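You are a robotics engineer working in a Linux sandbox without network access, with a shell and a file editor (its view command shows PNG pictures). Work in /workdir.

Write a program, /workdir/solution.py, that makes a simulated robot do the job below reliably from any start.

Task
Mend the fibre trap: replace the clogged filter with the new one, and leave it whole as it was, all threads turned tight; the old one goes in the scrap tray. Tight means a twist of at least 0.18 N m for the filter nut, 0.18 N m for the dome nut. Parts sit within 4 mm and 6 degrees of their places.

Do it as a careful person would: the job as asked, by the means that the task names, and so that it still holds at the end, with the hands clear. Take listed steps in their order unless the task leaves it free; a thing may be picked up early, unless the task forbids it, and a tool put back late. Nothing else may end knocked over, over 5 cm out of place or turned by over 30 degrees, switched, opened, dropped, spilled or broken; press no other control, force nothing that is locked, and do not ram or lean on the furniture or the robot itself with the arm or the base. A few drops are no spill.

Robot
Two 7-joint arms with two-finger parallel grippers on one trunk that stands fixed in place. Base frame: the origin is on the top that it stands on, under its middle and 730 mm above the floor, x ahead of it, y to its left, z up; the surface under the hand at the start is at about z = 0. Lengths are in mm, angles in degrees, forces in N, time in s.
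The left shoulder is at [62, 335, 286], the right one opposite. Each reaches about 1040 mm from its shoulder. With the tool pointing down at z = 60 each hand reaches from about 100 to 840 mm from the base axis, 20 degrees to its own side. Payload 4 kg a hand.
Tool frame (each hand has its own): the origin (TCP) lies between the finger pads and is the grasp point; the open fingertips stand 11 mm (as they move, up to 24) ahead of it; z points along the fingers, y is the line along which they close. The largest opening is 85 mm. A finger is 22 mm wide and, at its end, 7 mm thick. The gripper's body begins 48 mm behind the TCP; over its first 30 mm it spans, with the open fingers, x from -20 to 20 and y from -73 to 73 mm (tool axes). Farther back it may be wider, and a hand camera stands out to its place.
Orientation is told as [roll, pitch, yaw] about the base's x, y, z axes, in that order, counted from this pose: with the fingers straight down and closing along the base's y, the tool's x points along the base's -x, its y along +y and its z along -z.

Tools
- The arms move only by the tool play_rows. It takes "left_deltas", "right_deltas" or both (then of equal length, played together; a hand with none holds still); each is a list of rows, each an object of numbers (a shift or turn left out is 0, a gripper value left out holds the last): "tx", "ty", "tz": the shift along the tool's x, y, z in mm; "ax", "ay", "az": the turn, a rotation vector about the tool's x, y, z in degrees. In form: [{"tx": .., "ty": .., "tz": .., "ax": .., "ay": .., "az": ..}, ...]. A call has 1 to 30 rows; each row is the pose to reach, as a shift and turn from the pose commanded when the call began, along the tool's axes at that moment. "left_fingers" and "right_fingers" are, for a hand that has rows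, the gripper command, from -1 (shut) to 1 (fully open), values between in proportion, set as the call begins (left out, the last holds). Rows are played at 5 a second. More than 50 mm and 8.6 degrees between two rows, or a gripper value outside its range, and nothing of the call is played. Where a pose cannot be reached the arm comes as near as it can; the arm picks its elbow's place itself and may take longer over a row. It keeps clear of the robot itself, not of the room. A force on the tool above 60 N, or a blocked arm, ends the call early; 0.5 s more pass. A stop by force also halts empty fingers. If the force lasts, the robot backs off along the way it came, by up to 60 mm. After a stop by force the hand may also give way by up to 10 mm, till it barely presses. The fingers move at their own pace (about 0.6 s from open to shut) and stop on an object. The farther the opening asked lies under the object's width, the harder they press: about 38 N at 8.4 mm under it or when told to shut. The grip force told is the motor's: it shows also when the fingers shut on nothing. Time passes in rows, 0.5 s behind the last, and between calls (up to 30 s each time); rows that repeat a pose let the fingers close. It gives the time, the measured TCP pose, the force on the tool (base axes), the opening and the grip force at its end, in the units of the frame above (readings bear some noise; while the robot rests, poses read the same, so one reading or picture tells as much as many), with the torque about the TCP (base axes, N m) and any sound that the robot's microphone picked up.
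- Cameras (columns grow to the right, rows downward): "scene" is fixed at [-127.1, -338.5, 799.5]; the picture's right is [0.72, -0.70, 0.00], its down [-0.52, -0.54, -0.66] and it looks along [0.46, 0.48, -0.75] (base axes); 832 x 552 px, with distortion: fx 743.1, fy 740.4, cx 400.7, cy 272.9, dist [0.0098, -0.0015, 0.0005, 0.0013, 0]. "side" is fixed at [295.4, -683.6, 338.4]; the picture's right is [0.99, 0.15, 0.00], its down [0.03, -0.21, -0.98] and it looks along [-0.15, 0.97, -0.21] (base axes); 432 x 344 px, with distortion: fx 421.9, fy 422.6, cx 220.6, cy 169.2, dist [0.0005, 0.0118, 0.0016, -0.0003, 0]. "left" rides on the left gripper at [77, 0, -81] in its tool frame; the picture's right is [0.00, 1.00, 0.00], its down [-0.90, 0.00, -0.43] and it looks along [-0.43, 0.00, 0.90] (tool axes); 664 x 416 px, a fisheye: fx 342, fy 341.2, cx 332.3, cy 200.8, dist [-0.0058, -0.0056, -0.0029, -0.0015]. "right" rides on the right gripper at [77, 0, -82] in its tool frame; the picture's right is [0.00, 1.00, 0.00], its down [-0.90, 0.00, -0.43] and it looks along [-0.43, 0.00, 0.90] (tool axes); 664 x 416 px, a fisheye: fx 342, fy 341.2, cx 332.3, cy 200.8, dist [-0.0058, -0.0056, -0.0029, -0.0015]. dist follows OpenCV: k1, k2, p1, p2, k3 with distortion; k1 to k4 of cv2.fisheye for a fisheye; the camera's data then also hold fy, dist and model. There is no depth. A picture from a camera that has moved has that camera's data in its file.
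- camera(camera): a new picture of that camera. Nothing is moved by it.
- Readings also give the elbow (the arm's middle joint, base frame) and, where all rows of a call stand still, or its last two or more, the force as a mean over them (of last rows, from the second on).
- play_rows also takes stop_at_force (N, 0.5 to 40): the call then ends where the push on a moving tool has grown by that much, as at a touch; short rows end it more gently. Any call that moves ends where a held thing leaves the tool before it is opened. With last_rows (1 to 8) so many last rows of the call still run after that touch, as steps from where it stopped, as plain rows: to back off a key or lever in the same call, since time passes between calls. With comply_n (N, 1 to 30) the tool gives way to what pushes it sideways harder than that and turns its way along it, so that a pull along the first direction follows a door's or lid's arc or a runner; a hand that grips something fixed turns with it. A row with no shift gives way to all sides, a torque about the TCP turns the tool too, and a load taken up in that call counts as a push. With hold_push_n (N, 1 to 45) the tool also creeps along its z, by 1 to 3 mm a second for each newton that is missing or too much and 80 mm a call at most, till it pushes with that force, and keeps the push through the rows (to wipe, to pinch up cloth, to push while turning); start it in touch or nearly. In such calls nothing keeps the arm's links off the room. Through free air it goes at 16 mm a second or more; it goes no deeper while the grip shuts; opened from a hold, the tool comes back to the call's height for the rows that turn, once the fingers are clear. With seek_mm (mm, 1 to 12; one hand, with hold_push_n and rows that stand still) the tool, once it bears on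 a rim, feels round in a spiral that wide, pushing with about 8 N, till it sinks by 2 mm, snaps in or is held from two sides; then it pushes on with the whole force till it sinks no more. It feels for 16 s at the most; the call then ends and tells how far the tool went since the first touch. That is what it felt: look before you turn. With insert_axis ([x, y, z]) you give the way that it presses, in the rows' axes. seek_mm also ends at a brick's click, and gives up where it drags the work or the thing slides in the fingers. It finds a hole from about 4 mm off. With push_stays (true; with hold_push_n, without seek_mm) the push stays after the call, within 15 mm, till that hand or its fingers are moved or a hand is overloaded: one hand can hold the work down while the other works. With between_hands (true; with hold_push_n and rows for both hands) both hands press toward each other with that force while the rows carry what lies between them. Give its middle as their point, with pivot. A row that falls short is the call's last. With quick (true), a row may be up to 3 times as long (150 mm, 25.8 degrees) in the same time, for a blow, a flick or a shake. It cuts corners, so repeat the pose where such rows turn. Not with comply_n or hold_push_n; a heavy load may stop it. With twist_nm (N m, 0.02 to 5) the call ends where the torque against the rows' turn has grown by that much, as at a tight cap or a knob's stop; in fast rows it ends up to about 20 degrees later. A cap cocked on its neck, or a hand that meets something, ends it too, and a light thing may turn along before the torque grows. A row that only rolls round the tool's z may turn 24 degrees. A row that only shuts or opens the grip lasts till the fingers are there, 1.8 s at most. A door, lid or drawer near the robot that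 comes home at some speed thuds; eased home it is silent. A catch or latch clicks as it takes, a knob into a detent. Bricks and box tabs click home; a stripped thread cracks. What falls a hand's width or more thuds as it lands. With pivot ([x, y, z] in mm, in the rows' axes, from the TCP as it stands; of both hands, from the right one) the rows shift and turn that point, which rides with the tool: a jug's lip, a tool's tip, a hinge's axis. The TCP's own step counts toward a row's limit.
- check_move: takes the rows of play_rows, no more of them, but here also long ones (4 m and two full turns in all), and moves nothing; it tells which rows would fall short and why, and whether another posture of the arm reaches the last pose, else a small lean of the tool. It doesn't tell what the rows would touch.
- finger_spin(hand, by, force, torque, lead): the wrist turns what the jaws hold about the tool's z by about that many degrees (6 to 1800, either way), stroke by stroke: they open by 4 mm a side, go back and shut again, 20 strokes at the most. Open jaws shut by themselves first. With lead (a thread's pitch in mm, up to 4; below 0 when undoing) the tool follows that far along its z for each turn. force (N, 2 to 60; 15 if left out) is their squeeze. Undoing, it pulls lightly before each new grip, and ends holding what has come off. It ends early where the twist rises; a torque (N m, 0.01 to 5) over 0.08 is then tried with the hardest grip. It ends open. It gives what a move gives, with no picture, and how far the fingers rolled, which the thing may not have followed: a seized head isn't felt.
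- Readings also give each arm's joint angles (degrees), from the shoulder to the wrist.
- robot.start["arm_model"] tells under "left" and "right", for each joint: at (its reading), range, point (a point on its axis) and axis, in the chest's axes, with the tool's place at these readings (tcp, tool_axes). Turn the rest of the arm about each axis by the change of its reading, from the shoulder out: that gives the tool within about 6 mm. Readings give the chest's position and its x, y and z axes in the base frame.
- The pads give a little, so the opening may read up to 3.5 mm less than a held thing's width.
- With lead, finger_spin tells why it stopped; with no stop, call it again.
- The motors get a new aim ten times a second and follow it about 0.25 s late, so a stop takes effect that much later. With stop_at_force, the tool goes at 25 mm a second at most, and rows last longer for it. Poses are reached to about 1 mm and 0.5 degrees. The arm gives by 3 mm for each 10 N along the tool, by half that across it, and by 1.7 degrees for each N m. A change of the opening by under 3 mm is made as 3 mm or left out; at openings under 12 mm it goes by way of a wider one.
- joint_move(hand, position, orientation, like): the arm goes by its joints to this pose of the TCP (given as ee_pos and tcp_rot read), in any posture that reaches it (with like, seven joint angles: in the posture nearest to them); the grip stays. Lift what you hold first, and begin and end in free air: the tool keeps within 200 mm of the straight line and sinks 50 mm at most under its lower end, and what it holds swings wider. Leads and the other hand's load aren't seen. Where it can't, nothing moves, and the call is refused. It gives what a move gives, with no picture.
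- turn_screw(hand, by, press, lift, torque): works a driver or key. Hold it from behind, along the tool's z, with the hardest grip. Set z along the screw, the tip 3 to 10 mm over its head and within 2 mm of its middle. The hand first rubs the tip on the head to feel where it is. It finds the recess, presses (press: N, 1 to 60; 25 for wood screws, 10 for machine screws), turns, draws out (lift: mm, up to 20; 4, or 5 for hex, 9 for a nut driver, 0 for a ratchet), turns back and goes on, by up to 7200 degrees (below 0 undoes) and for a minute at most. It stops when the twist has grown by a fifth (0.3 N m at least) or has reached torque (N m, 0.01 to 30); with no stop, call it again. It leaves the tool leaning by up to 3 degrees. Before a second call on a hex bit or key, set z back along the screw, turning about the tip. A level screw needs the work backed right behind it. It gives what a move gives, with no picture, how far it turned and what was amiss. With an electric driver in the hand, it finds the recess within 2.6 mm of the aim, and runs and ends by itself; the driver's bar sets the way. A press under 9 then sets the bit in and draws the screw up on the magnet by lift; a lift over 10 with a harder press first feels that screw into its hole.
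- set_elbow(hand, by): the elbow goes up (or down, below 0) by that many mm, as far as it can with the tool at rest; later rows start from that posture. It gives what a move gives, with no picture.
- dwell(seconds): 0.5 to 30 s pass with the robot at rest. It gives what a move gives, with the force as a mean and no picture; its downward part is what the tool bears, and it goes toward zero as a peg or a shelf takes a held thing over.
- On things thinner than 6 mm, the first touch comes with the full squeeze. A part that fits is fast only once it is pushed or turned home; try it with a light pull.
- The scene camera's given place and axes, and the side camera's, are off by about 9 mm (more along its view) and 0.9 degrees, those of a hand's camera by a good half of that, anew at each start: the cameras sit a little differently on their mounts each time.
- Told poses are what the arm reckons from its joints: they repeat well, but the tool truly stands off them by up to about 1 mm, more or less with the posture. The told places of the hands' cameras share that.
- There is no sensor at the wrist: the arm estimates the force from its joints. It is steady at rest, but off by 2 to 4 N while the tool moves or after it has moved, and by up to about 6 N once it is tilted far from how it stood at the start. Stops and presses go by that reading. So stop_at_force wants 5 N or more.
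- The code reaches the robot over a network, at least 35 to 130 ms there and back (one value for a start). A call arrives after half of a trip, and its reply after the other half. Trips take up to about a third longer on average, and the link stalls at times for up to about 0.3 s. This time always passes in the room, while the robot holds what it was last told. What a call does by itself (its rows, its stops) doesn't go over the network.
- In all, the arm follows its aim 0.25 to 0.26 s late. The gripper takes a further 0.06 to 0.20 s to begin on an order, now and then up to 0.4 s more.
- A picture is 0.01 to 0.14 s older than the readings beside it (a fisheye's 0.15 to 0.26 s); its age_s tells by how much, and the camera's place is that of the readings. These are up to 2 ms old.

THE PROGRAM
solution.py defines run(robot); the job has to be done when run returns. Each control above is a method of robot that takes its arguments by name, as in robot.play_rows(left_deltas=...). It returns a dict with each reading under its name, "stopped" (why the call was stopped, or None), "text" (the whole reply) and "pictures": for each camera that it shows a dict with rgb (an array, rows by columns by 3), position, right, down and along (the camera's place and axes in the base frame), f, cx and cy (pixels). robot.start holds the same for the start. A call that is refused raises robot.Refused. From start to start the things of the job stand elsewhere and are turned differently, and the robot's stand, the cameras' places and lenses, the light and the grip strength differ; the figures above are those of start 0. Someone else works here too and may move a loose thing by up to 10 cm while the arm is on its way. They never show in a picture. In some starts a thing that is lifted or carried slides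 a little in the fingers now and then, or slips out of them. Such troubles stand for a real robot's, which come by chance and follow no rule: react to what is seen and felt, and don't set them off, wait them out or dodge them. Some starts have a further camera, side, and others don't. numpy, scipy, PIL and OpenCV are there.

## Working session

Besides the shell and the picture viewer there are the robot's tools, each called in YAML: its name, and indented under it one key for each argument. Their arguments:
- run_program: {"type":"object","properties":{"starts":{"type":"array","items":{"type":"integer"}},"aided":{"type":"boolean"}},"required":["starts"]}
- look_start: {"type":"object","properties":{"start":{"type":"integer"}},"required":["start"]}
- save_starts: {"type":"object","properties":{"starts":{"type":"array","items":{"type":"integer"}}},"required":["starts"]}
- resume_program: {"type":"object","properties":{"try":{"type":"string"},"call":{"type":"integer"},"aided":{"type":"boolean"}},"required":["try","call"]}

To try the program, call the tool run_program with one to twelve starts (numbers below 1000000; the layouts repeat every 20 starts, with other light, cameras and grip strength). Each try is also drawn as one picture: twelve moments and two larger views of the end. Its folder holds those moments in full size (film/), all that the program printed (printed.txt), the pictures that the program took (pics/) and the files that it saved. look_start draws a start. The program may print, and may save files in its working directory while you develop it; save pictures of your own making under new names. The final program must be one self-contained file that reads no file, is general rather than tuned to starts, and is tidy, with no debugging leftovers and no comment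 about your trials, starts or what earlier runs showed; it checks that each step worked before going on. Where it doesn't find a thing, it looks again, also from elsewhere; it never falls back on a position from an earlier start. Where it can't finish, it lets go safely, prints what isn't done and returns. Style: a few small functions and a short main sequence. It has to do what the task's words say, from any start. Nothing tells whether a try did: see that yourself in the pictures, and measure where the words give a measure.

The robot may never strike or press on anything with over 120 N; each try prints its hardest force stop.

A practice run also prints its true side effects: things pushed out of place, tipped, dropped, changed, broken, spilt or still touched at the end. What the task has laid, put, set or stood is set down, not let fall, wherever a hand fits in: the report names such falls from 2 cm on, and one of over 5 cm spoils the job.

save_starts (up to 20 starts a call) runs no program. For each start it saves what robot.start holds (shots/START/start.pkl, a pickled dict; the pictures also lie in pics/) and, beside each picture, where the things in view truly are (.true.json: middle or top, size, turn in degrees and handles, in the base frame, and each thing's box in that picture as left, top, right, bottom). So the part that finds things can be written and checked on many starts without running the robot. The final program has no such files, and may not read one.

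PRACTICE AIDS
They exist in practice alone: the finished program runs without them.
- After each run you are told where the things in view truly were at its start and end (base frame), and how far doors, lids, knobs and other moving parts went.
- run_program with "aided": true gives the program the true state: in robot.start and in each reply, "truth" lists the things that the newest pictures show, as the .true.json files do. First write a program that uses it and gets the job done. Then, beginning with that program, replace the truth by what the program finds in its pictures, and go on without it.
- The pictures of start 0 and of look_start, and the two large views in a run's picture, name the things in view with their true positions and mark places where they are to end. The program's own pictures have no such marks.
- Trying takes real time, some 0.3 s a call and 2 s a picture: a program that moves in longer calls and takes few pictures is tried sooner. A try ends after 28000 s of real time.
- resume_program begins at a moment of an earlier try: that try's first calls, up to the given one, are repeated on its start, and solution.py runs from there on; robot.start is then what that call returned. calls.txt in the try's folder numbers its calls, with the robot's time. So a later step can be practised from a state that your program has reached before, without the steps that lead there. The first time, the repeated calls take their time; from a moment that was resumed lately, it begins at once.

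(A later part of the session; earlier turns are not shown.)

```bash
cd /workdir && cat src/b_hand.py
```

```text
# ------------------------------------------------------------------ one arm

FINGERS = 24.0              # from the TCP to the fingertips
NEAREST, STRETCH = 266.0, 715.0     # from the shoulder to the wrist
WRIST = 310.0               # from the wrist to the TCP


def tool_axes(roll, pitch, yaw):
    return Rotation.from_euler("xyz", [roll, pitch, yaw], degrees=True).as_matrix() @ np.diag([-1.0, 1.0, -1.0])


class Hand:
    """An arm that works with its fingers pointing down, or leaning about the line along which they close."""

    def __init__(self, robot, side):
        self.robot, self.side = robot, side
        self.shoulder = np.array([62.0, 335.0 if side == "left" else -335.0, 286.0])
        self.mount = np.zeros(6)    # its camera's error
        self.marks = None           # where it sees the studs and the rod
        self.lean = 0.0             # the pitch that it keeps in its moves
        self.load = None            # the part in its fingers
        self.hang, self.skew = np.zeros(3), 0.0     # that part's place and yaw, from the tool's
        self.read(robot.start)
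        self.aim, self.aim_axes = self.pos, self.axes

    def read(self, reply):
        self.pos = np.array(reply[self.side + "_ee_pos"], float)
        self.axes = tool_axes(*reply[self.side + "_tcp_rot"])
        self.yaw = reply[self.side + "_tcp_rot"][2]
        self.gap = reply[self.side + "_finger_gap"]
        self.force = reply[self.side + "_grasp_force"]
        self.twist = reply[self.side + "_ft_torque"][2]
        self.swivel = reply[self.side + "_joint angles"][2]

    @property
    def aim_yaw(self):
        return float(bearing(-self.aim_axes[:, 0]))

    @property
    def held(self):
        """The place of the part in its fingers, or else the point a finger's length above their tips."""
        if self.load:
            return self.pos + self.axes @ self.hang
        return self.pos + FINGERS * (self.axes[:, 2] + UP) - 11 * abs(self.axes[2, 0]) * UP

    def holds(self, kind):
        """Whether the opening fits such a part. One that is gripped softly may squash."""
        return kind.width - (18 if kind.squeeze else 5) < self.gap < kind.width + 5

    def middle(self, point):
        """The yaw at which the wrist is in the middle of its range."""
        return bearing(point - self.shoulder) + 180

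    def wound(self, point, yaw):
        return self.middle(point) + wrap(yaw - self.middle(point))

    def reach(self, points, axes):
        """For poses of the tool: the way in plan from the shoulder to the wrist, and the longest that it can be."""
        wrist = points - WRIST * axes[:, 2] - self.shoulder
        return wrist * [1, 1, 0], np.sqrt(STRETCH ** 2 - wrist[..., 2] ** 2)

    def within_reach(self, point, axes):
        way, longest = self.reach(point, axes)
        return point + way * (np.clip(norm(way), NEAREST, longest) / norm(way) - 1), axes

    def rows(self, poses):
        rows, turn = [], np.zeros(3)
        for point, axes in poses:
            short = Rotation.from_matrix(self.aim_axes.T @ axes).as_rotvec(degrees=True)
            turn = short if norm(short - turn) < 180 else short * (1 - 360 / norm(short))
            rows.append(dict(zip(("tx", "ty", "tz", "ax", "ay", "az"),
                                 map(float, [*(point - self.aim) @ self.aim_axes, *turn]))))
        return {self.side + "_deltas": rows}

    def reaches(self, via, point, yaw, lean):
        """Whether the arm could turn at one point, and then go over another and down to it."""
        yaws = np.linspace(self.wound(self.aim, self.aim_yaw), self.wound(point, yaw), 5)
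        poses = [(via, self.aim_axes)] + [(via, tool_axes(0, lean, turn)) for turn in yaws]
        poses += [(at_height(point, z), poses[-1][1]) for z in (via[2], point[2])]
        return "every row is in reach" in self.robot.check_move(**self.rows(poses))["text"]

    def play(self, poses, gap, **options):
        """Pass through poses; False if a touch ended that."""
        if gap is not None:
            options[self.side + "_fingers"] = gap / 42.5 - 1
        reply = self.robot.play_rows(**self.rows(poses), **options)
        self.read(reply)
        stopped, short = reply["stopped"] or "", "out of reach" in reply["text"]
        lost, far = "left the tool" in stopped, norm(poses[-1][0] - self.aim) > 25
        self.aim, self.aim_axes = (self.pos, self.axes) if stopped or short else poses[-1]
        if far or "hold_push_n" in options:
            self.aim = self.pos
        require(not (lost and self.load), "it slipped out of the fingers")
        require(not short, "the arm does not reach")
        require(not stopped or lost or "stop_at_force" in options or "hold_push_n" in options, stopped)
        return not stopped

    def move(self, point, yaw=None, gap=None, step=35.0, **options):
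        """Set the fingers, then go straight to a point; False if a touch ended that."""
        start = np.array([0, math.degrees(math.asin(self.aim_axes[2, 0])), self.wound(self.aim, self.aim_yaw)])
        turn = np.array([0, self.lean, start[2] if yaw is None else self.wound(point, yaw)]) - start
        count = math.ceil(max(norm(point - self.aim) / step, norm(turn) / 8, 1))
        shares = [0] * (0 if gap is None else 3) + [(k + 1) / count for k in range(count)]
        poses = [self.within_reach(self.aim + s * (point - self.aim), tool_axes(*start + s * turn)) for s in shares]
        return all(self.play(poses[k:k + 20], gap, **options) for k in range(0, len(poses), 20))

    def feel(self, point, step=5.0, force=10.0):
        """Go slowly toward a point; False if a touch ended that."""
        return self.move(point, step=step, stop_at_force=force)

    def grip(self, gap):
        self.play([(self.aim, self.aim_axes)] * 2, gap)

    def rock(self, angle):
        """Tip the held part toward one finger and then the other, about the middle of its underside."""
        place = self.aim + self.aim_axes @ self.hang
        rolls = angle * np.sin(np.linspace(0, 2 * math.pi, 25)[1:])
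        turns = [self.aim_axes @ Rotation.from_euler("x", roll, degrees=True).as_matrix() for roll in rolls]
        self.play([(place - axes @ self.hang, axes) for axes in turns], None)

    def seek(self):
        """Feel round for the hole under the held part, and push it in."""
        down = [float(v) for v in -UP @ self.aim_axes]
        self.play([(self.aim, self.aim_axes)] * 2, None, hold_push_n=8, seek_mm=5, insert_axis=down)

    def settle(self, place, yaw):
        """Bring the held part, or else the fingers, exactly over a place."""
        for _ in range(8):
            miss = at_height(place - self.held, 0)
            if norm(miss) < 0.4 and abs(wrap(yaw - self.yaw)) < 0.3:
                break
            self.move(self.aim + 0.6 * miss, self.aim_yaw + 0.6 * wrap(yaw - self.yaw))

    def jump(self, point, orientation, like):
        reply = self.robot.joint_move(hand=self.side, position=[float(v) for v in point],
                                      orientation=[float(v) for v in orientation], like=[float(v) for v in like])
        self.read(reply)
        self.lean = 0.0
        self.aim, self.aim_axes = (self.pos, self.axes) if reply["stopped"] else (point, tool_axes(*orientation))
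        require(not reply["stopped"], reply["stopped"])

    def swing(self, point, yaw):
        """Go by the joints to a point in free air, with the elbow up."""
        sign, middle = np.sign(self.shoulder[1]), self.middle(point)
        self.jump(point, [0, 0, wrap(yaw)], [sign * (180 - middle), 15, 0, 105, 0, 60, sign * wrap(middle - yaw)])

    def rest(self):
        """Raise the arm out of the other one's way."""
        self.jump(self.shoulder + [420, 0, 514], [0, 65, 180], [0, -5, 0, 50, 0, 70, 0])

    def look(self):
        self.read(self.robot.dwell(seconds=0.5))
        return View(self.robot.camera(camera=self.side)["pictures"][self.side], self.mount)
```

```bash
cd /workdir && cat src/c_job.py
```

```text
# ------------------------------------------------------------------ the bench

TABLE = 520                 # the map of the table reaches this far from the trap
TWIST = 0.32                # N m that the wrist must feel at a nut; its reading is only good to about 0.1
LEANS = (0, -20, 20)        # of a hand that can't get at a thing upright
TIP = 40                    # the lean of a hand that tips a nut over
HIGH = 340.0                # a height of the TCP that clears everything on the table
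# Upright cylinders as x, y, radius and the height of their top; for the hand, of their foot over the fingertips.
TRAP_SHAPE = [(0, 0, 68, 161), (STUD, 0, 20, 70), (70, 28, 55, 8), (70, -28, 55, 8)]
HAND_SHAPE = [(0, 50, 27, 44), (80, 28, 28, 84), (0, 0, 65, 124)]


@dataclass(eq=False)
class Part:
    name: str
    kind: Kind
    mark: int = 2           # it belongs on the left stud, the right one or the rod
    loose: bool = False     # it is out of the trap
    place: np.ndarray = None
    yaw: float = 0.0
    top: np.ndarray = None  # the way that its top faces, if it is a nut that has fallen

    @property
    def shape(self):
        return [(0, 0, self.kind.radius, self.kind.height)] + [(STUD, 0, 18, 6)] * (self.kind is DOME)

    @property
    def yaws(self):
        """The turns at which it may look different."""
        return self.yaw + np.arange(-90, 90, {DOME: 2, TRAY: 10}[self.kind]) if self.kind in (DOME, TRAY) else [0.0]

    def sightings(self, view, near, reach):
        if self.top is not None:
            return postures(view, self.kind, near, reach)
        return sightings(view, self.kind, near, reach, self.yaws, 1 + (reach > 20))

    def note(self, seen):
        self.place, self.yaw, self.top = seen.place, seen.yaw, seen.top


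def cylinders(shape, place, yaw):
    """A shape that is alike at both ends, set down at a place: centre, radius and top of each cylinder."""
    return [(place + spin(yaw) @ [x, y, 0] * end, radius, place[2] + top)
            for x, y, radius, top in shape for end in ((1, -1) if x else (1,))]


class Bench:
    """What is known of the table and the things on it, and the hand that is at work there."""

    def __init__(self, robot):
        self.hands = [Hand(robot, "left"), Hand(robot, "right")]
        self.hand = None
        self.centre, self.ears = np.array([260.0, 0.0, 0.0]), 90.0
        self.open_table = np.zeros(2 * [2 * TABLE + 1])     # the room round each point, the job's things aside
        self.dome_room = []         # kept free while the dome is on the trap
        self.old_filter = Part("clogged filter", OLD_FILTER)
        self.new_filter = Part("new filter", NEW_FILTER, loose=True)
        self.tray = Part("scrap tray", TRAY, loose=True)
        self.dome = Part("dome", DOME)
        self.covers = [Part("left dome nut", DOME_NUT, 0), Part("right dome nut", DOME_NUT, 1), self.dome,
                       Part("filter nut", FILTER_NUT), Part("lid", LID), Part("sleeve", SLEEVE)]

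    def others(self, part):
        return [p for p in (self.tray, self.new_filter, self.old_filter, *self.covers)
                if p is not part and p.loose and p.place is not None]

    def room(self, points):
        """How far points lie from anything on the table that is no part of the job."""
        x, y, _ = np.clip(points - self.centre + TABLE, 0, 2 * TABLE).astype(int).T
        return self.open_table[y, x]

    def outside(self, points):
        """How far points lie outside the middle of the table, where a leaning wrist meets no wall."""
        return apart(points, np.clip(points, [150, -250, 0], [self.centre[0] + 150, 250, 0]))

    def block(self, place):
        self.open_table = np.minimum(self.open_table, apart(self.centre + grid(TABLE), place) - 20)

    def spots(self, tray=None):
        """Where a part might be stood: on the near side of the table, or in the tray."""
        if tray:
            offsets = 3 * grid(8).reshape(-1, 3)
            return at_height(tray.place, 4) + offsets[norm(offsets, axis=1) < 25]
        return np.array(list(product(np.arange(70, self.centre[0] + 75, 10), np.arange(-270, 271, 10), [0.0])))

    def seat(self, hand, part):
        return at_height(hand.marks[part.mark], part.kind.seat)

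    def facing(self, hand, part):
        """A hand's yaw for a part in the trap: its camera over a stud and clear of the dome."""
        if part.kind is DOME_NUT:
            return self.ears + 180 * (part.mark == 0)
        middle = hand.middle(self.centre)
        return middle + wrap(self.ears + 90 * (part.kind is DOME) - middle, 180)


def use(bench, hand):
    """Let this hand work, with the other one at rest."""
    if hand is not bench.hand:
        withdraw(bench)
        bench.hand = hand
        hand.swing(at_height(bench.centre, HIGH), hand.middle(bench.centre))
    return hand


def cross(bench, goal):
    """Go over a place at a height that clears what stands on the way; gives the height for hovering."""
    hand = bench.hand
    height = max(215.0, hand.load.kind.hold + 140 if hand.load else 0)
    z = height if bench.room(np.linspace(hand.aim, goal, 30)).min() > 15 else height + 130
    for point in (at_height(hand.aim, z), at_height(goal, z)):
        if norm(point - hand.aim) > 3:
            hand.move(point)
    return height


def rise(bench):
    """Bring the working hand high over the trap, upright."""
    cross(bench, bench.centre)
    bench.hand.lean = 0.0
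    bench.hand.move(at_height(bench.centre, HIGH))


def withdraw(bench):
    if bench.hand:
        rise(bench)
        bench.hand.rest()
        bench.hand = None


def travel(bench, hand, place, yaw, lean=0.0):
    """Go and hover over a place. Far ways lead by the trap, where there is room to turn the hand."""
    use(bench, hand)
    if apart(place, hand.aim) > 130 or abs(wrap(yaw - hand.aim_yaw)) > 10 or lean != hand.lean:
        cross(bench, bench.centre)
        if abs(hand.swivel) > 40 and not hand.load:
            rise(bench)
            hand.swing(hand.aim, yaw)
        hand.lean = lean
        hand.move(hand.aim, yaw)
    height = cross(bench, place)
    hand.move(at_height(place, height), yaw)


def crowding(bench, part, places, yaw, lean, obstacles):
    """For each place, a figure that grows as the part and the hand on it come near anything else."""
    kind, axes = part.kind, tool_axes(0, lean, yaw)
    shape = [(axes @ [x, y * side, -z] + (kind.hold - FINGERS) * UP, radius) for side in (-1, 1)
             for x, y, radius, z in HAND_SHAPE + [(0, kind.width / 2 + 14, 14, 0)]]
    shape += [(centre, radius) for centre, radius, _ in cylinders(part.shape, 0 * UP, yaw + 90)]
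    gaps = []
    for foot, radius in shape:
        gaps.append(bench.room(places + foot) - radius)
        lowest = foot[2] - 15 - radius * abs(axes[2, 0])
        gaps += [apart(places + foot, centre) - radius - size for centre, size, top in obstacles if top > lowest]
    return np.exp(-np.array(gaps) / 12).sum(0)


def stances(bench, part, hands, places, yaws=range(0, 360, 15), leans=(0,), ignore=None):
    """Ways to hold a part at one of some places, as hand, place, yaw and lean; those with the most room first."""
    obstacles = cylinders(TRAP_SHAPE, bench.centre, bench.ears)
    obstacles += [(axis, 75, math.inf) for axis in (0 * UP, *(hand.shoulder for hand in bench.hands))]
    obstacles += [c for p in bench.others(part) if p is not ignore for c in cylinders(p.shape, p.place, p.yaw)]
    obstacles += bench.dome_room if part.kind is DOME_NUT else []
    aside, outside, options = apart(places, places.mean(0)), bench.outside(places), []
    for hand, yaw, lean in product(hands, yaws, leans):
        way, longest = hand.reach(places + 215 * UP, tool_axes(0, lean, yaw))
        margin = np.minimum(norm(way, axis=1) - NEAREST, longest - norm(way, axis=1))
        wrist = np.maximum(abs(wrap(yaw - hand.middle(places))),
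                           abs(hand.wound(places, yaw) - hand.middle(bench.centre)))
        cost = (crowding(bench, part, places, yaw, lean, obstacles) + np.exp(-margin / 25) + 0.05 * (wrist / 90) ** 2
                + 0.3 * (aside / (aside.max() + 1)) ** 2 + 0.1 * (hand is not bench.hand) + abs(lean) / 10)
        if abs(lean) == TIP:
            cost += np.where(wrist > 60, math.inf, outside / 30)
        cost[(margin < 0) | (wrist > 140) | (bench.outside(way + hand.shoulder) > outside + 1)] = math.inf
        if cost.min() < math.inf:
            options.append((cost.min(), hand, places[cost.argmin()], yaw, lean))
    require(options, f"the {part.name} is out of reach")
    return [option[1:] for option in sorted(options, key=lambda option: option[0])]


def go_to_best(bench, part, options):
    """Hover in the first stance from which the arm can go down to the part's height; gives that stance."""
    for hand, place, yaw, lean in options:
        if use(bench, hand).reaches(at_height(bench.centre, 215), place + part.kind.hold * UP, yaw, lean):
            travel(bench, hand, place, yaw, lean)
            return hand, place, yaw
    raise Trouble(f"the {part.name} is out of reach")


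# ------------------------------------------------------------------ finding

def tour(bench):
    """Pictures of the table from above, from one place after another."""
    if bench.hand:
        rise(bench)
    for y, turn in product((0, -170, 170), (-90, 90)):
        point = at_height(bench.centre + [-30, y, 0], HIGH + 40)
        hand = use(bench, bench.hands[y > 0])
        hand.move(at_height(hand.aim, point[2]))
        hand.move(point, hand.middle(point) + turn)
        yield hand.look()


def locate(bench, part, views, reach, least=0.5):
    """Take a part's place from the best of its sightings near the last known one; False if there is none."""
    near = bench.centre if part.place is None else part.place
    taken = [p for p in bench.others(part) if TRAY not in (p.kind, part.kind)]
    found = [seen for view in views for seen in part.sightings(view, near, reach)
             if seen.quality > least and apart(seen.place, bench.centre) > 68
             and all(apart(seen.place, p.place) > p.kind.radius + part.kind.radius - 4 for p in taken)]
    if found:
        part.note(max(found, key=lambda seen: seen.quality))
    return bool(found)


def search(bench, part):
    """Look for a part all over the table."""
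    part.place = at_height(bench.centre if part.place is None else part.place, 0)
    require(any(locate(bench, part, [view], 400, 0.6) for view in tour(bench)), f"the {part.name} is not to be seen")


def watch(bench, hand):
    """Look whether the loose things still stand where they did; True if one has been moved."""
    view, moved = hand.look(), False
    for part in bench.others(hand.load):
        before = part.place
        if apart(before, hand.pos) < 300 and sight(view, part.kind, before, 8, [part.yaw]).quality < 0.35:
            locate(bench, part, [view], 115, 0.65)
            moved |= apart(part.place, before) > 10
    return moved


def look_round(bench, hand, marks):
    """Pictures of the trap from all sides, which also put the hand's camera right."""
    use(bench, hand)
    middle, views = hand.middle(bench.centre), []
    for z, turn, side in zip(4 * [320] + 4 * [220], (-120, -40, 40, 120, 120, 40, -40, -120), 4 * (-65, 65)):
        hand.move(at_height(bench.centre + side * along(middle + 90), z), middle + turn)
        views.append(hand.look())
    hand.mount, marks = calibrate(views, marks)
    hand.marks = np.array([*marks[:2], marks[:2].mean(0)])
    return views


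def survey(bench):
    """Find the trap, the tray, the new filter and the free room on the table."""
    if not bench.hand:
        for hand in bench.hands:
            hand.rest()
    marks = next((m for m in (find_marks(view, bench.centre) for view in tour(bench)) if m is not None), None)
    require(marks is not None, "the trap is not to be seen")
    bench.centre = at_height(marks[2], 0)
    views = [view for hand in bench.hands for view in look_round(bench, hand, marks)]
    left, right, rod = np.mean([hand.marks for hand in bench.hands], axis=0)
    bench.centre, bench.ears = at_height(rod, 0), bearing(left - right)
    for part in (bench.tray, bench.new_filter):
        if not locate(bench, part, views[:4] + views[8:12], 400, 0.6):
            search(bench, part)
    bare = np.any([bare_table(view, bench.centre, TABLE) for view in views], axis=0)
    known = [c for p in bench.others(None) for c in cylinders(p.shape, p.place, p.yaw)]
    for centre, radius, _ in known + cylinders(TRAP_SHAPE, bench.centre, bench.ears):
        bare |= apart(bench.centre + grid(TABLE), centre) < radius + 25
    bench.open_table = distances(distances(~bare) < 12) - 12
    _, place, yaw, _ = stances(bench, bench.dome, bench.hands, bench.spots())[0]
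    bench.dome_room = cylinders(bench.dome.shape, place, yaw + 90)


def approach(bench, part, hands, leans=LEANS):
    """Hover over a loose thing that has just been seen there; gives the hand."""
    for _ in range(4):
        before = part.place
        places = bench.spots(part) if part is bench.tray else before[None]
        yaws = (part.yaw - 90, part.yaw + 90) if part.kind is DOME else range(0, 360, 15)
        hand, _, _ = go_to_best(bench, part, stances(bench, part, hands, places, yaws, leans))
        if watch(bench, hand):
            continue
        views = [hand.look()]
        if not (locate(bench, part, views, 115) or locate(bench, part, views, 8, 0.35)):
            search(bench, part)
        elif apart(part.place, before) < 15:
            return hand
    raise Trouble(f"the {part.name} does not stay where it is")


def confirm(hand, part, place, tolerance):
    """See that a part stands at a place, and note where exactly."""
    seen = next(part.sightings(hand.look(), place, 8))
    require(seen.quality > 0.35 and apart(seen.place, place) < tolerance, f"the {part.name} is not where it should be")
    part.note(seen)


def carries(hand):
    """Whether the part is still in the fingers. Notes how it hangs there now; a tall one may have slid far."""
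    kind, view = hand.load.kind, hand.look()
    if not hand.holds(kind):
        return False
    if kind is SLEEVE:
        oval = [1, hand.gap / kind.width, 1, 1, 1, 1, 1]
        kind = replace(kind, outline=np.vstack([kind.outline, HEM.outline]) * oval)
    yaws = hand.yaw + hand.skew + (np.arange(-12, 13, 2) if kind is DOME else np.zeros(1))
    drops = range(-24, 29, 4) if kind.height > 50 else [0]
    seen = max((sight(view, kind, hand.held - drop * UP, 14, yaws) for drop in drops), key=lambda s: s.quality)
    if seen.quality < 0.35:
        return hand.force > 2
    place, yaw, _ = fit(view, kind, seen.place, seen.yaw, 3.0 if kind.height > 50 else 0.01)
    if abs(place[2] - hand.held[2]) < 4 and kind in (OLD_FILTER, NEW_FILTER):
        place = sight(view, kind, hand.held, 8).place
    hand.hang, hand.skew = (place - hand.pos) @ hand.axes, (yaw - hand.yaw) * (kind is DOME)
    return True


def check_load(hand):
    require(carries(hand), "it slipped out of the fingers")


# ------------------------------------------------------------------ handling

def lower(hand, z, step=5.0, force=10.0):
    """Bring the held part, or else the fingers, slowly to a height; False if it touches something before."""
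    return hand.feel(hand.aim + (z - hand.held[2]) * UP, step, force)


def straddle(hand, part):
    """From above, bring the open fingers down round a part. A nut on its thread needs no look."""
    kind = part.kind
    hand.move(hand.aim + at_height(part.place - hand.held, 0), gap=kind.width + 14)
    require(lower(hand, part.place[2] + kind.height + FINGERS + 8), "something is in the hand's way")
    if part.loose or not kind.thread:
        confirm(hand, part, part.place, 7)
    yaw = hand.aim_yaw + wrap(part.yaw + 90 - hand.aim_yaw, 180) * (kind is DOME)
    hand.settle(part.place, yaw)
    require(lower(hand, part.place[2] + kind.hold, 3), "something is in the fingers' way")
    hand.settle(part.place, yaw)


def grasp(hand, part):
    """Shut the fingers on a part. A soft one is gripped anew, wider or narrower, till it is held yet still round."""
    kind, ask = part.kind, part.kind.squeeze
    hand.grip(ask)
    for _ in range(6):
        held = hand.force > 0.35
        if held and hand.gap > min(ask, kind.squeeze) - 0.6:
            break
        ask += 0.3 * (kind.squeeze - hand.gap) if held else -0.5
        hand.grip(kind.width + 4)
        hand.grip(ask)
    require(hand.holds(kind), f"the fingers have missed the {part.name}")
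    hand.hang, hand.skew = (part.place - hand.pos) @ hand.axes, (part.yaw - hand.yaw) * (kind is DOME)
    hand.load = part


def lift(hand, part):
    """Raise the grasped part, a soft one slowly. If it slides in the fingers, put it back and take a new grip."""
    z = part.place[2]
    for tries in range(4):
        goal = z + 25 if part.loose else max(part.kind.entry, z) + 10
        require(lower(hand, goal, 1 if part.kind.squeeze else 4, 15), f"the {part.name} sticks")
        check_load(hand)
        if hand.held[2] > goal - 3.5 or tries == 3:
            break
        lower(hand, z - 3, 1.5, 7)
        if hand.held[2] < z + 5:
            let_go(hand, z)
            straddle(hand, part)
            grasp(hand, part)
    part.loose = True


def let_go(hand, z):
    """Leave the held part standing at a height, and raise the fingers just clear of it."""
    part = hand.load
    part.place, part.yaw, hand.load = at_height(hand.held, z), hand.yaw + hand.skew, None
    hand.grip(part.kind.width + 14)
    hand.move(hand.aim + max(z + part.kind.height + FINGERS + 12 - hand.held[2], 5) * UP, step=10)


def go_to_spot(bench, hand, lean, tray=None):
    """Hover with the held part over a free spot of the table or the tray; gives the spot and the hand's yaw."""
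    for _ in range(3):
        options = stances(bench, hand.load, [hand], bench.spots(tray), leans=[lean], ignore=tray)
        _, place, yaw = go_to_best(bench, hand.load, options)
        if not watch(bench, hand):
            break
    return place, yaw


def require_down(bench, hand, place, slack):
    """The held part must have come down to its place; if it hasn't, that spot is shunned from now on."""
    if hand.held[2] > place[2] + slack:
        bench.block(place)
        raise Trouble("something is in the way")


def set_down(bench, hand, tray=None):
    """Stand the held part on a free spot of the table, or in the tray."""
    part = hand.load
    place, yaw = go_to_spot(bench, hand, hand.lean, tray)
    check_load(hand)
    hand.settle(place, yaw)
    lower(hand, place[2] + 20)
    lower(hand, place[2] - (0 if part.kind is SLEEVE else 3), 1.5, 7)
    if hand.held[2] > place[2] + 8:
        check_load(hand)
    require_down(bench, hand, place, 10)
    let_go(hand, place[2])
    confirm(hand, part, part.place, 8)


def lay_down(bench, hand, lean):
    """Take the held part, whichever way up it is, to a free spot, and let go where it touches the table."""
    place, yaw = go_to_spot(bench, hand, lean)
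    hand.settle(place, yaw)
    lower(hand, 35)
    lower(hand, -12, 1.5, 7)
    require_down(bench, hand, place, 25)
    let_go(hand, 0)


def turn_over(bench, nut):
    """Give a fallen nut a quarter turn: from its top onto its rim, or from there onto its foot."""
    yaws, leans = (range(0, 360, 15), (TIP, -TIP)) if nut.top[2] else (bearing(nut.top) + [0, 180], [0])
    hand, place, yaw = go_to_best(bench, nut, stances(bench, nut, bench.hands, nut.place[None], yaws, leans))
    hand.move(hand.aim, gap=nut.kind.width + 14)
    for z in (50, 33, 25.5 if hand.lean else 28):
        hand.settle(place - hand.lean / 6 * along(yaw), yaw)        # the pads' lower corners near its middle
        require(lower(hand, z, 3) or hand.held[2] < 28, "something is in the fingers' way")
    grasp(hand, nut)
    lay_down(bench, hand, -hand.lean or -TIP * np.sign(nut.top @ along(yaw)))


def set_upright(bench, nut):
    """Take a close look at a nut that has fallen, and turn it till it stands on its foot."""
    for _ in range(6):
        hand = approach(bench, nut, bench.hands)
        hand.move(hand.aim + at_height(nut.place - hand.held, 0), gap=nut.kind.width + 14)
        lower(hand, 60)
        confirm(hand, nut, nut.place, 7)
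        if nut.top[2] > 0:
            nut.top = None
            return
        turn_over(bench, nut)
    raise Trouble(f"the {nut.name} does not stand upright")


def line_up(hand, place):
    """Bring the held part exactly over a place in the trap, the dome with its ears over the studs."""
    check_load(hand)
    require(abs(hand.hang[0]) < 3 or not hand.load.loose, "it has slid in the fingers")
    hand.settle(place, bearing(hand.marks[0] - hand.marks[1]) - hand.skew if hand.load.kind is DOME else hand.aim_yaw)


def insert(bench, hand):
    """Lower the held part onto its seat in the trap; a nut goes as far as its thread."""
    part, kind = hand.load, hand.load.kind
    seat = bench.seat(hand, part) + kind.thread * UP
    home = seat[2] + (4 if kind.thread else 7)
    line_up(hand, seat)
    for aside in (0 * UP, 0 * UP, *(0.8 * along(angle) for angle in (0, 180, 90, 270))):
        lower(hand, kind.entry + 6)
        line_up(hand, seat + aside)
        lower(hand, seat[2] - 3, 1.5, 7)
        if hand.held[2] > home and kind not in (DOME, SLEEVE):
            hand.seek()
            lower(hand, seat[2] - 3, 1.5, 7)
        if hand.held[2] < home:
            let_go(hand, seat[2])
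            confirm(hand, part, seat, 3.5)
            part.loose = False
            return
    raise Trouble(f"the {part.name} does not go on")


def wrench_hand(bench, part):
    """The hand whose wrist has the most play at a part in the trap."""
    return min(bench.hands, key=lambda hand: abs(wrap(bench.facing(hand, part) - hand.middle(bench.centre))))


def stroke_angle(nut):
    """How far a nut can be turned in one go with the hand clear of the dome."""
    return 60.0 if nut.kind is DOME_NUT else 120.0


def unscrew(hand, nut):
    """Turn the nut between the fingers, stroke by stroke, till a light pull raises it."""
    kind, angle = nut.kind, stroke_angle(nut)
    middle = hand.aim_yaw
    for turns in np.arange(angle, 360 * (kind.thread / PITCH + 3), angle) / 360:
        point = nut.place + (kind.hold + min(turns * PITCH, kind.thread)) * UP
        hand.move(point, middle - angle / 2, gap=kind.width + 14)
        hand.move(point, middle + angle / 2, gap=0)
        require(hand.holds(kind), f"the fingers have missed the {nut.name}")
        if turns > 1 and turns * 360 % 120 < 1:
            z = hand.pos[2]
            hand.move(point + 4 * UP, step=2)
            if hand.pos[2] - z > 2.3:
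                hand.move(hand.aim, middle)
                nut.place = at_height(hand.pos, hand.pos[2] - kind.hold)
                return
    raise Trouble(f"the {nut.name} does not come off")


def draw_tight(hand, nut, angle, idle):
    """Turn a nut on in short steps with the hardest grip; True once the torque has risen well over its idle reading."""
    point, yaw, twists = hand.aim, hand.aim_yaw, [0.0]
    hand.grip(0)
    for turn in np.arange(6, angle + 1, 6):
        hand.move(point, yaw - turn)
        twists.append(hand.twist - idle)
        if sum(twists[-2:]) / 2 > TWIST:
            return True
    return False


def tighten(bench, nut):
    """Run a nut down with a grip that slips before the thread can suffer, then draw it tight."""
    hand, kind, angle = wrench_hand(bench, nut), nut.kind, stroke_angle(nut)
    nut.place, first = bench.seat(hand, nut), bench.facing(hand, nut) + angle / 2
    travel(bench, hand, nut.place, first)
    straddle(hand, nut)
    point, strokes, idle = hand.aim, round(360 * kind.thread / PITCH / angle) + 1, []
    for count in range(strokes + 8):
        hand.move(point, first, gap=kind.width + 14)
        idle.append(hand.twist)
        if count < strokes:
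            hand.move(point, first - angle, gap=kind.width - 4)
            require(hand.holds(kind), f"the fingers have missed the {nut.name}")
        elif draw_tight(hand, nut, angle, np.mean(idle)):
            hand.move(point + 25 * UP, gap=kind.width + 14, step=10)
            return confirm(hand, nut, nut.place, 2)
    raise Trouble(f"the {nut.name} does not get tight")


# ------------------------------------------------------------------ the job

def sleeve_stays(hand, height, tolerance):
    """Raise the lid by so much, and see whether the sleeve is still on its seat."""
    require(lower(hand, LID.seat + height, 3, 15), "the lid sticks")
    seat = at_height(hand.marks[2], SLEEVE.seat)
    seen = sight(hand.look(), HEM, seat, 4, [hand.yaw])
    return seen.quality > 0.5 and apart(seen.place, seat) < tolerance


def free_lid(hand):
    """The sleeve may cling to the lid: rock the lid on the rod's tip till it comes away alone."""
    for angle in (9, 13, 17, 17, 20, 20):
        if sleeve_stays(hand, 20, 2):
            break
        hand.rock(angle)
    require(sleeve_stays(hand, 37, 3.5), "the sleeve clings to the lid")


def take_out(bench, hand, part, lean=0):
    """Grip a part in the trap and raise it off its seat."""
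    part.place, part.yaw = bench.seat(hand, part), bench.ears
    travel(bench, hand, part.place, bench.facing(hand, part), lean)
    straddle(hand, part)
    if part.kind.thread:
        unscrew(hand, part)
    grasp(hand, part)
    if part.kind is LID:
        free_lid(hand)
    lift(hand, part)


def fetch(bench, part, hands, leans):
    """Pick up a loose part; gives the hand."""
    hand = approach(bench, part, hands, leans)
    straddle(hand, part)
    grasp(hand, part)
    lift(hand, part)
    return hand


def remove(bench, part):
    """Take a part off the trap and stand it aside."""
    if not part.loose:
        hands = [wrench_hand(bench, part)] if part.kind is DOME_NUT else bench.hands
        hand = stances(bench, part, hands, bench.spots())[0][0]
        take_out(bench, hand, part)
        set_down(bench, hand)


def scrap(bench, part):
    """Take the clogged filter out and stand it in the tray."""
    approach(bench, bench.tray, bench.hands)
    spots = bench.spots(bench.tray)
    hand, _, _, lean = stances(bench, part, bench.hands, spots, leans=LEANS[:2], ignore=bench.tray)[0]
    if part.loose:
        fetch(bench, part, [hand], [lean])
    else:
        take_out(bench, hand, part, lean)
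    set_down(bench, hand, bench.tray)


def refit(bench, part):
    """Put a part on the trap, and tighten it if it is a nut. One that is hard to get at first goes to a free spot."""
    if part.top is not None:
        set_upright(bench, part)
    if part.loose:
        hand = fetch(bench, part, bench.hands, LEANS)
        if hand.lean:
            set_down(bench, hand)
            hand = fetch(bench, part, bench.hands, [0])
        yaw = bench.ears - hand.skew if part.kind is DOME else bench.facing(hand, part)
        travel(bench, hand, bench.seat(hand, part), yaw)
        insert(bench, hand)
    if part.kind.thread:
        tighten(bench, part)


def find_lost(bench, hand, part):
    """Look for a part that has left the fingers: on its seat, under the hand, and then everywhere."""
    view, seat = hand.look(), bench.seat(hand, part) + part.kind.thread * UP
    part.loose = sight(view, part.kind, seat, 3, part.yaws).quality < 0.45
    part.place, part.top = at_height(hand.held, 0), UP if part.loose and part.kind.thread else None
    if part.loose and not locate(bench, part, [view], 115, 0.55):
        search(bench, part)


def recover(bench):
    """After a mishap, put down what the hand still holds, raise the hand, and find what it has lost."""
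    hand = bench.hand
    if not hand:
        return
    part = hand.load
    if part:
        clear = part.loose and lower(hand, max(hand.held[2], 125), 4, 15)
        if not (clear and part.kind.thread) and carries(hand):
            return set_down(bench, hand) if clear else insert(bench, hand)
        if clear and hand.gap > 2 and hand.force > 2:
            lay_down(bench, hand, hand.lean)
        hand.load = None
    hand.grip(min((part.kind.width if part else hand.gap) + 14, 80))
    hand.move(at_height(hand.aim, max(hand.aim[2], 215)), step=15)
    if part:
        find_lost(bench, hand, part)


def leave(bench):
    """Let down whatever the hand still holds till it rests, and withdraw."""
    hand = bench.hand
    if hand and hand.load:
        lower(hand, -25, 2, 7)
        let_go(hand, hand.held[2])
    withdraw(bench)


def attempt(bench, step, *part):
    """Do a step, with fresh tries after a mishap; False if it can't be done."""
    for tries in range(8):
        try:
            if tries:
                recover(bench)
            step(bench, *part)
            return True
        except (Trouble, bench.hands[0].robot.Refused) as trouble:
            print(f"{step.__name__}: {trouble}")
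    return False


def run(robot):
    bench = Bench(robot)
    steps = [(survey,), *((remove, part) for part in bench.covers), (scrap, bench.old_filter),
             *((refit, part) for part in (bench.new_filter, *reversed(bench.covers)))]
    while steps and attempt(bench, *steps[0]):
        steps.pop(0)
    if steps:
        attempt(bench, recover)
    attempt(bench, leave)
    left = [f"{step[0].__name__} the {step[1].name}" for step in steps if step[1:]]
    print("Not done: " + ", ".join(left) if left else "The trap is mended.")
```

```bash
cd /workdir && cat dev/t_reach.py && cat dev/wrap.py && ls runs | tail -30 && cat dev/w9.py
```

```text
import pickle,glob,sys,numpy as np
exec(open('/workdir/src/a_see.py').read()+open('/workdir/src/b_hand.py').read()+open('/workdir/src/c_job.py').read())
class R: start=pickle.load(open(sorted(glob.glob('/workdir/shots/*/start.pkl'))[0],'rb'))
import zlib
for r in ['050_start138','050_start139','050_start130','050_start133','050_start128']:
    f=sorted(glob.glob(f'runs/{r}/state_*.z'),key=lambda f:int(f.split('_')[-1][:-2]))
    st=[s for s in (pickle.loads(zlib.decompress(open(x,'rb').read())) for x in f) if s['step']=='refit' and s['part']=='filter nut'][0]
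    b=Bench(R); b.centre,b.ears,b.dome_room,b.open_table=st['centre'],st['ears'],st['dome_room'],st['open'].astype(float)
    for p,v in zip([b.old_filter,b.new_filter,b.tray,*b.covers],st['parts']): p.loose,p.place,p.yaw=v
    nut=b.covers[3]; out=[]
    for h in b.hands:
        for lean in (40,-40):
            try:
                _,p,y,_=stances(b,nut,[h],b.spots(),leans=[lean])[0]
                obst=cylinders(TRAP_SHAPE,b.centre,b.ears)+[c for q in b.others(nut) for c in cylinders(q.shape,q.place,q.yaw)]
                out.append('%s%d (%d,%d)y%d c%.2f'%(h.side[0],lean,p[0],p[1],y,crowding(b,nut,p[None],y,lean,obst)[0]))
                try: stances(b,nut,b.hands,p[None],leans=(40,-40))
                except Trouble: out[-1]+='!'
            except Trouble: out.append('%s%d none'%(h.side[0],lean))
    print(r[-3:],*out,sep=' | ')
    ok=0;n=0
    for p in b.spots()[::23]:
        n+=1
        try: stances(b,nut,b.hands,p[None],leans=(40,-40)); ok+=1
        except Trouble: pass
    print('  inverted pick reach',ok,n)


# ================================================================== development wrapper
import sys, time, pickle, traceback
LOG = open('log.txt', 'w', buffering=1)
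np.set_printoptions(precision=2, suppress=True, linewidth=200)
def log(*a): print(*a, file=LOG)
NAMES = {id(v): k for k, v in list(globals().items()) if isinstance(v, Kind)}
TRUE = dict(DOME_NUT='dome nut', FILTER_NUT='filter nut', LID='filter lid', SLEEVE='foam sleeve', OLD_FILTER='clogged filter', NEW_FILTER='new filter', DOME='trap dome', NECK='trap dome', HEM='foam sleeve', TRAY='scrap tray')
class Spy:
    def __init__(self, robot):
        self.r = robot; self.start = robot.start; self.Refused = robot.Refused; self.n = 0; self.seen = {}; self.truth = []; self.t = 0
        self.things(robot.start)
    def things(self, rep):
        if rep.get('truth') is None: return
        self.truth = [t for t in rep['truth'] if 'centre' in t]
        for t in self.truth:
            key = (t['name'], tuple(t['centre']), t['yaw'] if 'nut' not in t['name'] else 0, t['tilt'])
            if key not in self.seen:
                self.seen[key] = 1
                log('      truth', t['name'], t['centre'], 'yaw', t['yaw'], 'tilt', t['tilt'], t['foot_top_z'])
    def __getattr__(self, name):
        f = getattr(self.r, name)
        def call(**kw):
            self.n += 1
            try: rep = f(**kw)
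            except self.r.Refused as e:
                log('#%d %s REFUSED %s' % (self.n, name, e)); raise
            self.t = rep.get('t', self.t)
            h = kw.get('hand') or ('left' if 'left_deltas' in kw else 'right')
            if name == 'dwell': pass
            elif name == 'check_move': pass
            elif name == 'camera': log('#%d camera %s' % (self.n, kw['camera']))
            else:
                rows = kw.get(h+'_deltas')
                o = {k: (round(v, 2) if isinstance(v, float) else v) for k, v in kw.items() if not k.endswith('_deltas') and k not in ('hand', 'like', 'position', 'orientation')}
                if h+'_fingers' in o: o['gap'] = round((kw[h+'_fingers']+1)*42.5, 1); del o[h+'_fingers']
                d = '' if not rows else '%dx' % len(rows) + str([round(rows[-1].get(k, 0), 1) for k in ('tx', 'ty', 'tz', 'az')])
                log('#%d t%s %s %s%s %s -> %s %s F%s Tz %s gap %s/%s j%s' % (self.n, rep.get('t'), h[0].upper(), '' if rows else name, d, o or '', rep.get(h+'_ee_pos'), rep.get(h+'_tcp_rot'), rep.get(h+'_force'), (rep.get(h+'_ft_torque') or [0]*3)[2], rep.get(h+'_finger_gap'), rep.get(h+'_grasp_force'), [int(rep[h+'_joint angles'][k]) for k in (2, 3, 6)] if h+'_joint angles' in rep else ''))
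            if name != 'camera':
                for l in rep['text'].split('\n'):
                    if l.strip() and not (l.startswith(('left_', 'right_', 'chest', 't:')) or 'joints allow' in l or 'every row is in' in l): log('      |', l)
            self.things(rep)
            return rep
        return call
SPY = None
def brief(x):
    if isinstance(x, Part): return x.name
    if isinstance(x, Hand): return x.side
    if isinstance(x, (list, tuple)): return '[' + ' '.join(brief(v) for v in x[:(1 if len(x) > 4 else 4)]) + ']'
    if isinstance(x, (float, np.floating)): return '%.2f' % x
    if isinstance(x, (np.ndarray, int, bool, str, np.bool_)): return str(x).replace('\n', '')
    return '.'
def traced(name, before=True):
    f = globals()[name]
    def g(*a, **k):
        if before: log('>>', name, *[brief(x) for x in a], '@%d' % SPY.n)
        t = time.process_time()
        try: r = f(*a, **k)
        except Trouble as e:
            log('!!', name, e, '@%d' % SPY.n); raise
        if r is not None or not before: log('<<', name, *([] if before else [brief(x) for x in a]), '=', brief(r), 'cpu %.1f' % (time.process_time()-t))
        return r
    g.__name__ = name
    globals()[name] = g
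for n in ('survey', 'remove', 'scrap', 'refit', 'recover', 'approach', 'search', 'straddle', 'lift', 'set_down', 'insert', 'unscrew', 'tighten', 'free_lid', 'set_upright', 'turn_over', 'lay_down'):
    if n in globals(): traced(n)
for n in ('go_to_best', 'calibrate', 'find_marks', 'watch', 'locate', 'draw_tight'):
    if n in globals(): traced(n, False)
def nearest_truth(kind, place):
    T = [t for t in SPY.truth if t['name'] == TRUE.get(NAMES.get(id(kind)))]
    if not T: return ''
    t = min(T, key=lambda t: apart(np.array(t['centre']), place))
    return 'err %s tyaw %s tilt %s' % (place - [*t['centre'][:2], t['foot_top_z'][0]], t['yaw'], t['tilt'])
_sightings = sightings
def sightings(view, kind, place, reach, yaws=(0.0,), count=1):
    for s in _sightings(view, kind, place, reach, yaws, count):
        who = sys._getframe(1).f_code.co_name
        if who == 'sight': who = sys._getframe(2).f_code.co_name
        if who not in ('calibrate', 'find_marks', '<genexpr>', 'postures') and (reach < 400 or s.quality > 0.55):
            log('   see', NAMES.get(id(kind)), who, 'r', reach, s.place, 'yaw %.1f q %.2f' % (s.yaw, s.quality), 'd', s.place - place, nearest_truth(kind, s.place))
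        yield s
_postures = postures
def postures(view, kind, near, reach):
    for s in _postures(view, kind, near, reach):
        log('   posture r', reach, s.place, 'q %.2f' % s.quality, 'top', s.top, nearest_truth(kind, s.place))
        yield s
_check_load = check_load
def check_load(hand):
    look = hand.look; keep = []
    hand.look = lambda: keep.append(look()) or keep[0]
    try: _check_load(hand)
    finally: del hand.look
    p, y, q = fit(keep[0], hand.load.kind, hand.held, hand.yaw + hand.skew, 3.0)
    log('   load', hand.load.name, 'hang', hand.hang, 'skew %.2f' % wrap(hand.skew), 'share %.2f' % q, 'gap', hand.gap, nearest_truth(hand.load.kind, hand.held))
_survey = survey
def survey(bench):
    _survey(bench)
    pickle.dump(dict(centre=bench.centre, ears=bench.ears, open=bench.open_table.clip(0, 255).astype(np.uint8), tray=(bench.tray.place, bench.tray.yaw), new=bench.new_filter.place,
                     mounts=[h.mount for h in bench.hands], marks=[h.marks for h in bench.hands]), open('survey.pkl', 'wb'))
    if STOP_AFTER_SURVEY: raise SystemError
survey.__name__ = 'survey'
STOP_AFTER_SURVEY = False
import zlib, base64
def parts_of(b): return [b.old_filter, b.new_filter, b.tray, *b.covers]
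def dump_state(bench, step, part):
    st = dict(step=step.__name__, part=part[0].name if part else None, centre=bench.centre, ears=bench.ears, dome_room=bench.dome_room,
              open=None if bench.open_table is None else bench.open_table.clip(-12, 240).round().astype(np.int16),
              hand=bench.hand and bench.hand.side, parts=[(p.loose, p.place, p.yaw) for p in parts_of(bench)], tops=[p.top for p in parts_of(bench)],
              hands=[(h.mount, h.marks, h.aim, h.aim_axes) for h in bench.hands])
    open('state_%d.z' % (SPY.n + BASE), 'wb').write(zlib.compress(pickle.dumps(st)))
STATE, BASE = None, 0
_attempt = attempt
def attempt(bench, step, *part):
    global STATE
    if STATE and step.__name__ in ('recover', 'leave'): STATE = None
    if STATE:
        if step.__name__ == 'survey':
            bench.centre, bench.ears, bench.dome_room, bench.open_table = STATE['centre'], STATE['ears'], STATE['dome_room'], STATE['open'].astype(float)
            for p, v in zip(parts_of(bench), STATE['parts']): p.loose, p.place, p.yaw = v
            for p, v in zip(parts_of(bench), STATE.get('tops', [])): p.top = v
            for h, v in zip(bench.hands, STATE['hands']):
                h.mount, h.marks = v[:2]
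                if len(v) > 2: h.aim, h.aim_axes = v[2:]
                if h.side == STATE['hand']: bench.hand = h
            return True
        if (step.__name__, part[0].name) != (STATE['step'], STATE['part']): return True
        STATE = None
    log('== STEP', step.__name__, *[p.name for p in part], '@%d' % (SPY.n + BASE))
    dump_state(bench, step, part)
    return _attempt(bench, step, *part)
_run = run
def run(robot):
    global SPY
    if STATE: robot.start = robot.dwell(seconds=0.5)
    SPY = Spy(robot)
    try: _run(SPY)
    except SystemError: pass
    except Exception:
        log(traceback.format_exc()); print(traceback.format_exc()[-500:])
    print('calls', SPY.n, 't', SPY.t, 'cpu %.0f' % time.process_time())
048_start100
048_start101
048_start102
048_start103
048_start104
048_start105
048_start106
048_start107
048_start108
048_start109
048_start113
048_start114
049_start103
050_start121
050_start123
050_start128
050_start130
050_start131
050_start132
050_start133
050_start135
050_start136
050_start137
050_start138
050_start139
051_start138
052_start138
053_start138
054_start138
tmp
def spoil(bench, nut, quarters):
    """put a nut on its rim (1) or its top (2)"""
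    nut.top = -UP
    turn_over(bench, nut)
    if quarters > 1:
        hand = approach(bench, nut, bench.hands); lower(hand, 60); confirm(hand, nut, nut.place, 7)
        nut.top = -nut.top
        turn_over(bench, nut)
def attempt(bench, step, *part, _a=attempt):
    if step.__name__ == 'remove' and part[0].name == 'lid':
        global STATE
        STATE = None
        fn = bench.covers[3]; fn.top = UP
        _a(bench, set_upright, fn)
        for nut, q in ((bench.covers[0], 2), (bench.covers[1], 2), (bench.covers[0], 2)):
            log('=== SPOIL', nut.name, q)
            try: spoil(bench, nut, q)
            except Trouble as e: log('trouble', e); recover(bench)
            log('=== RIGHT', nut.name)
            _a(bench, set_upright, nut)
        raise SystemError
    return _a(bench, step, *part)
```

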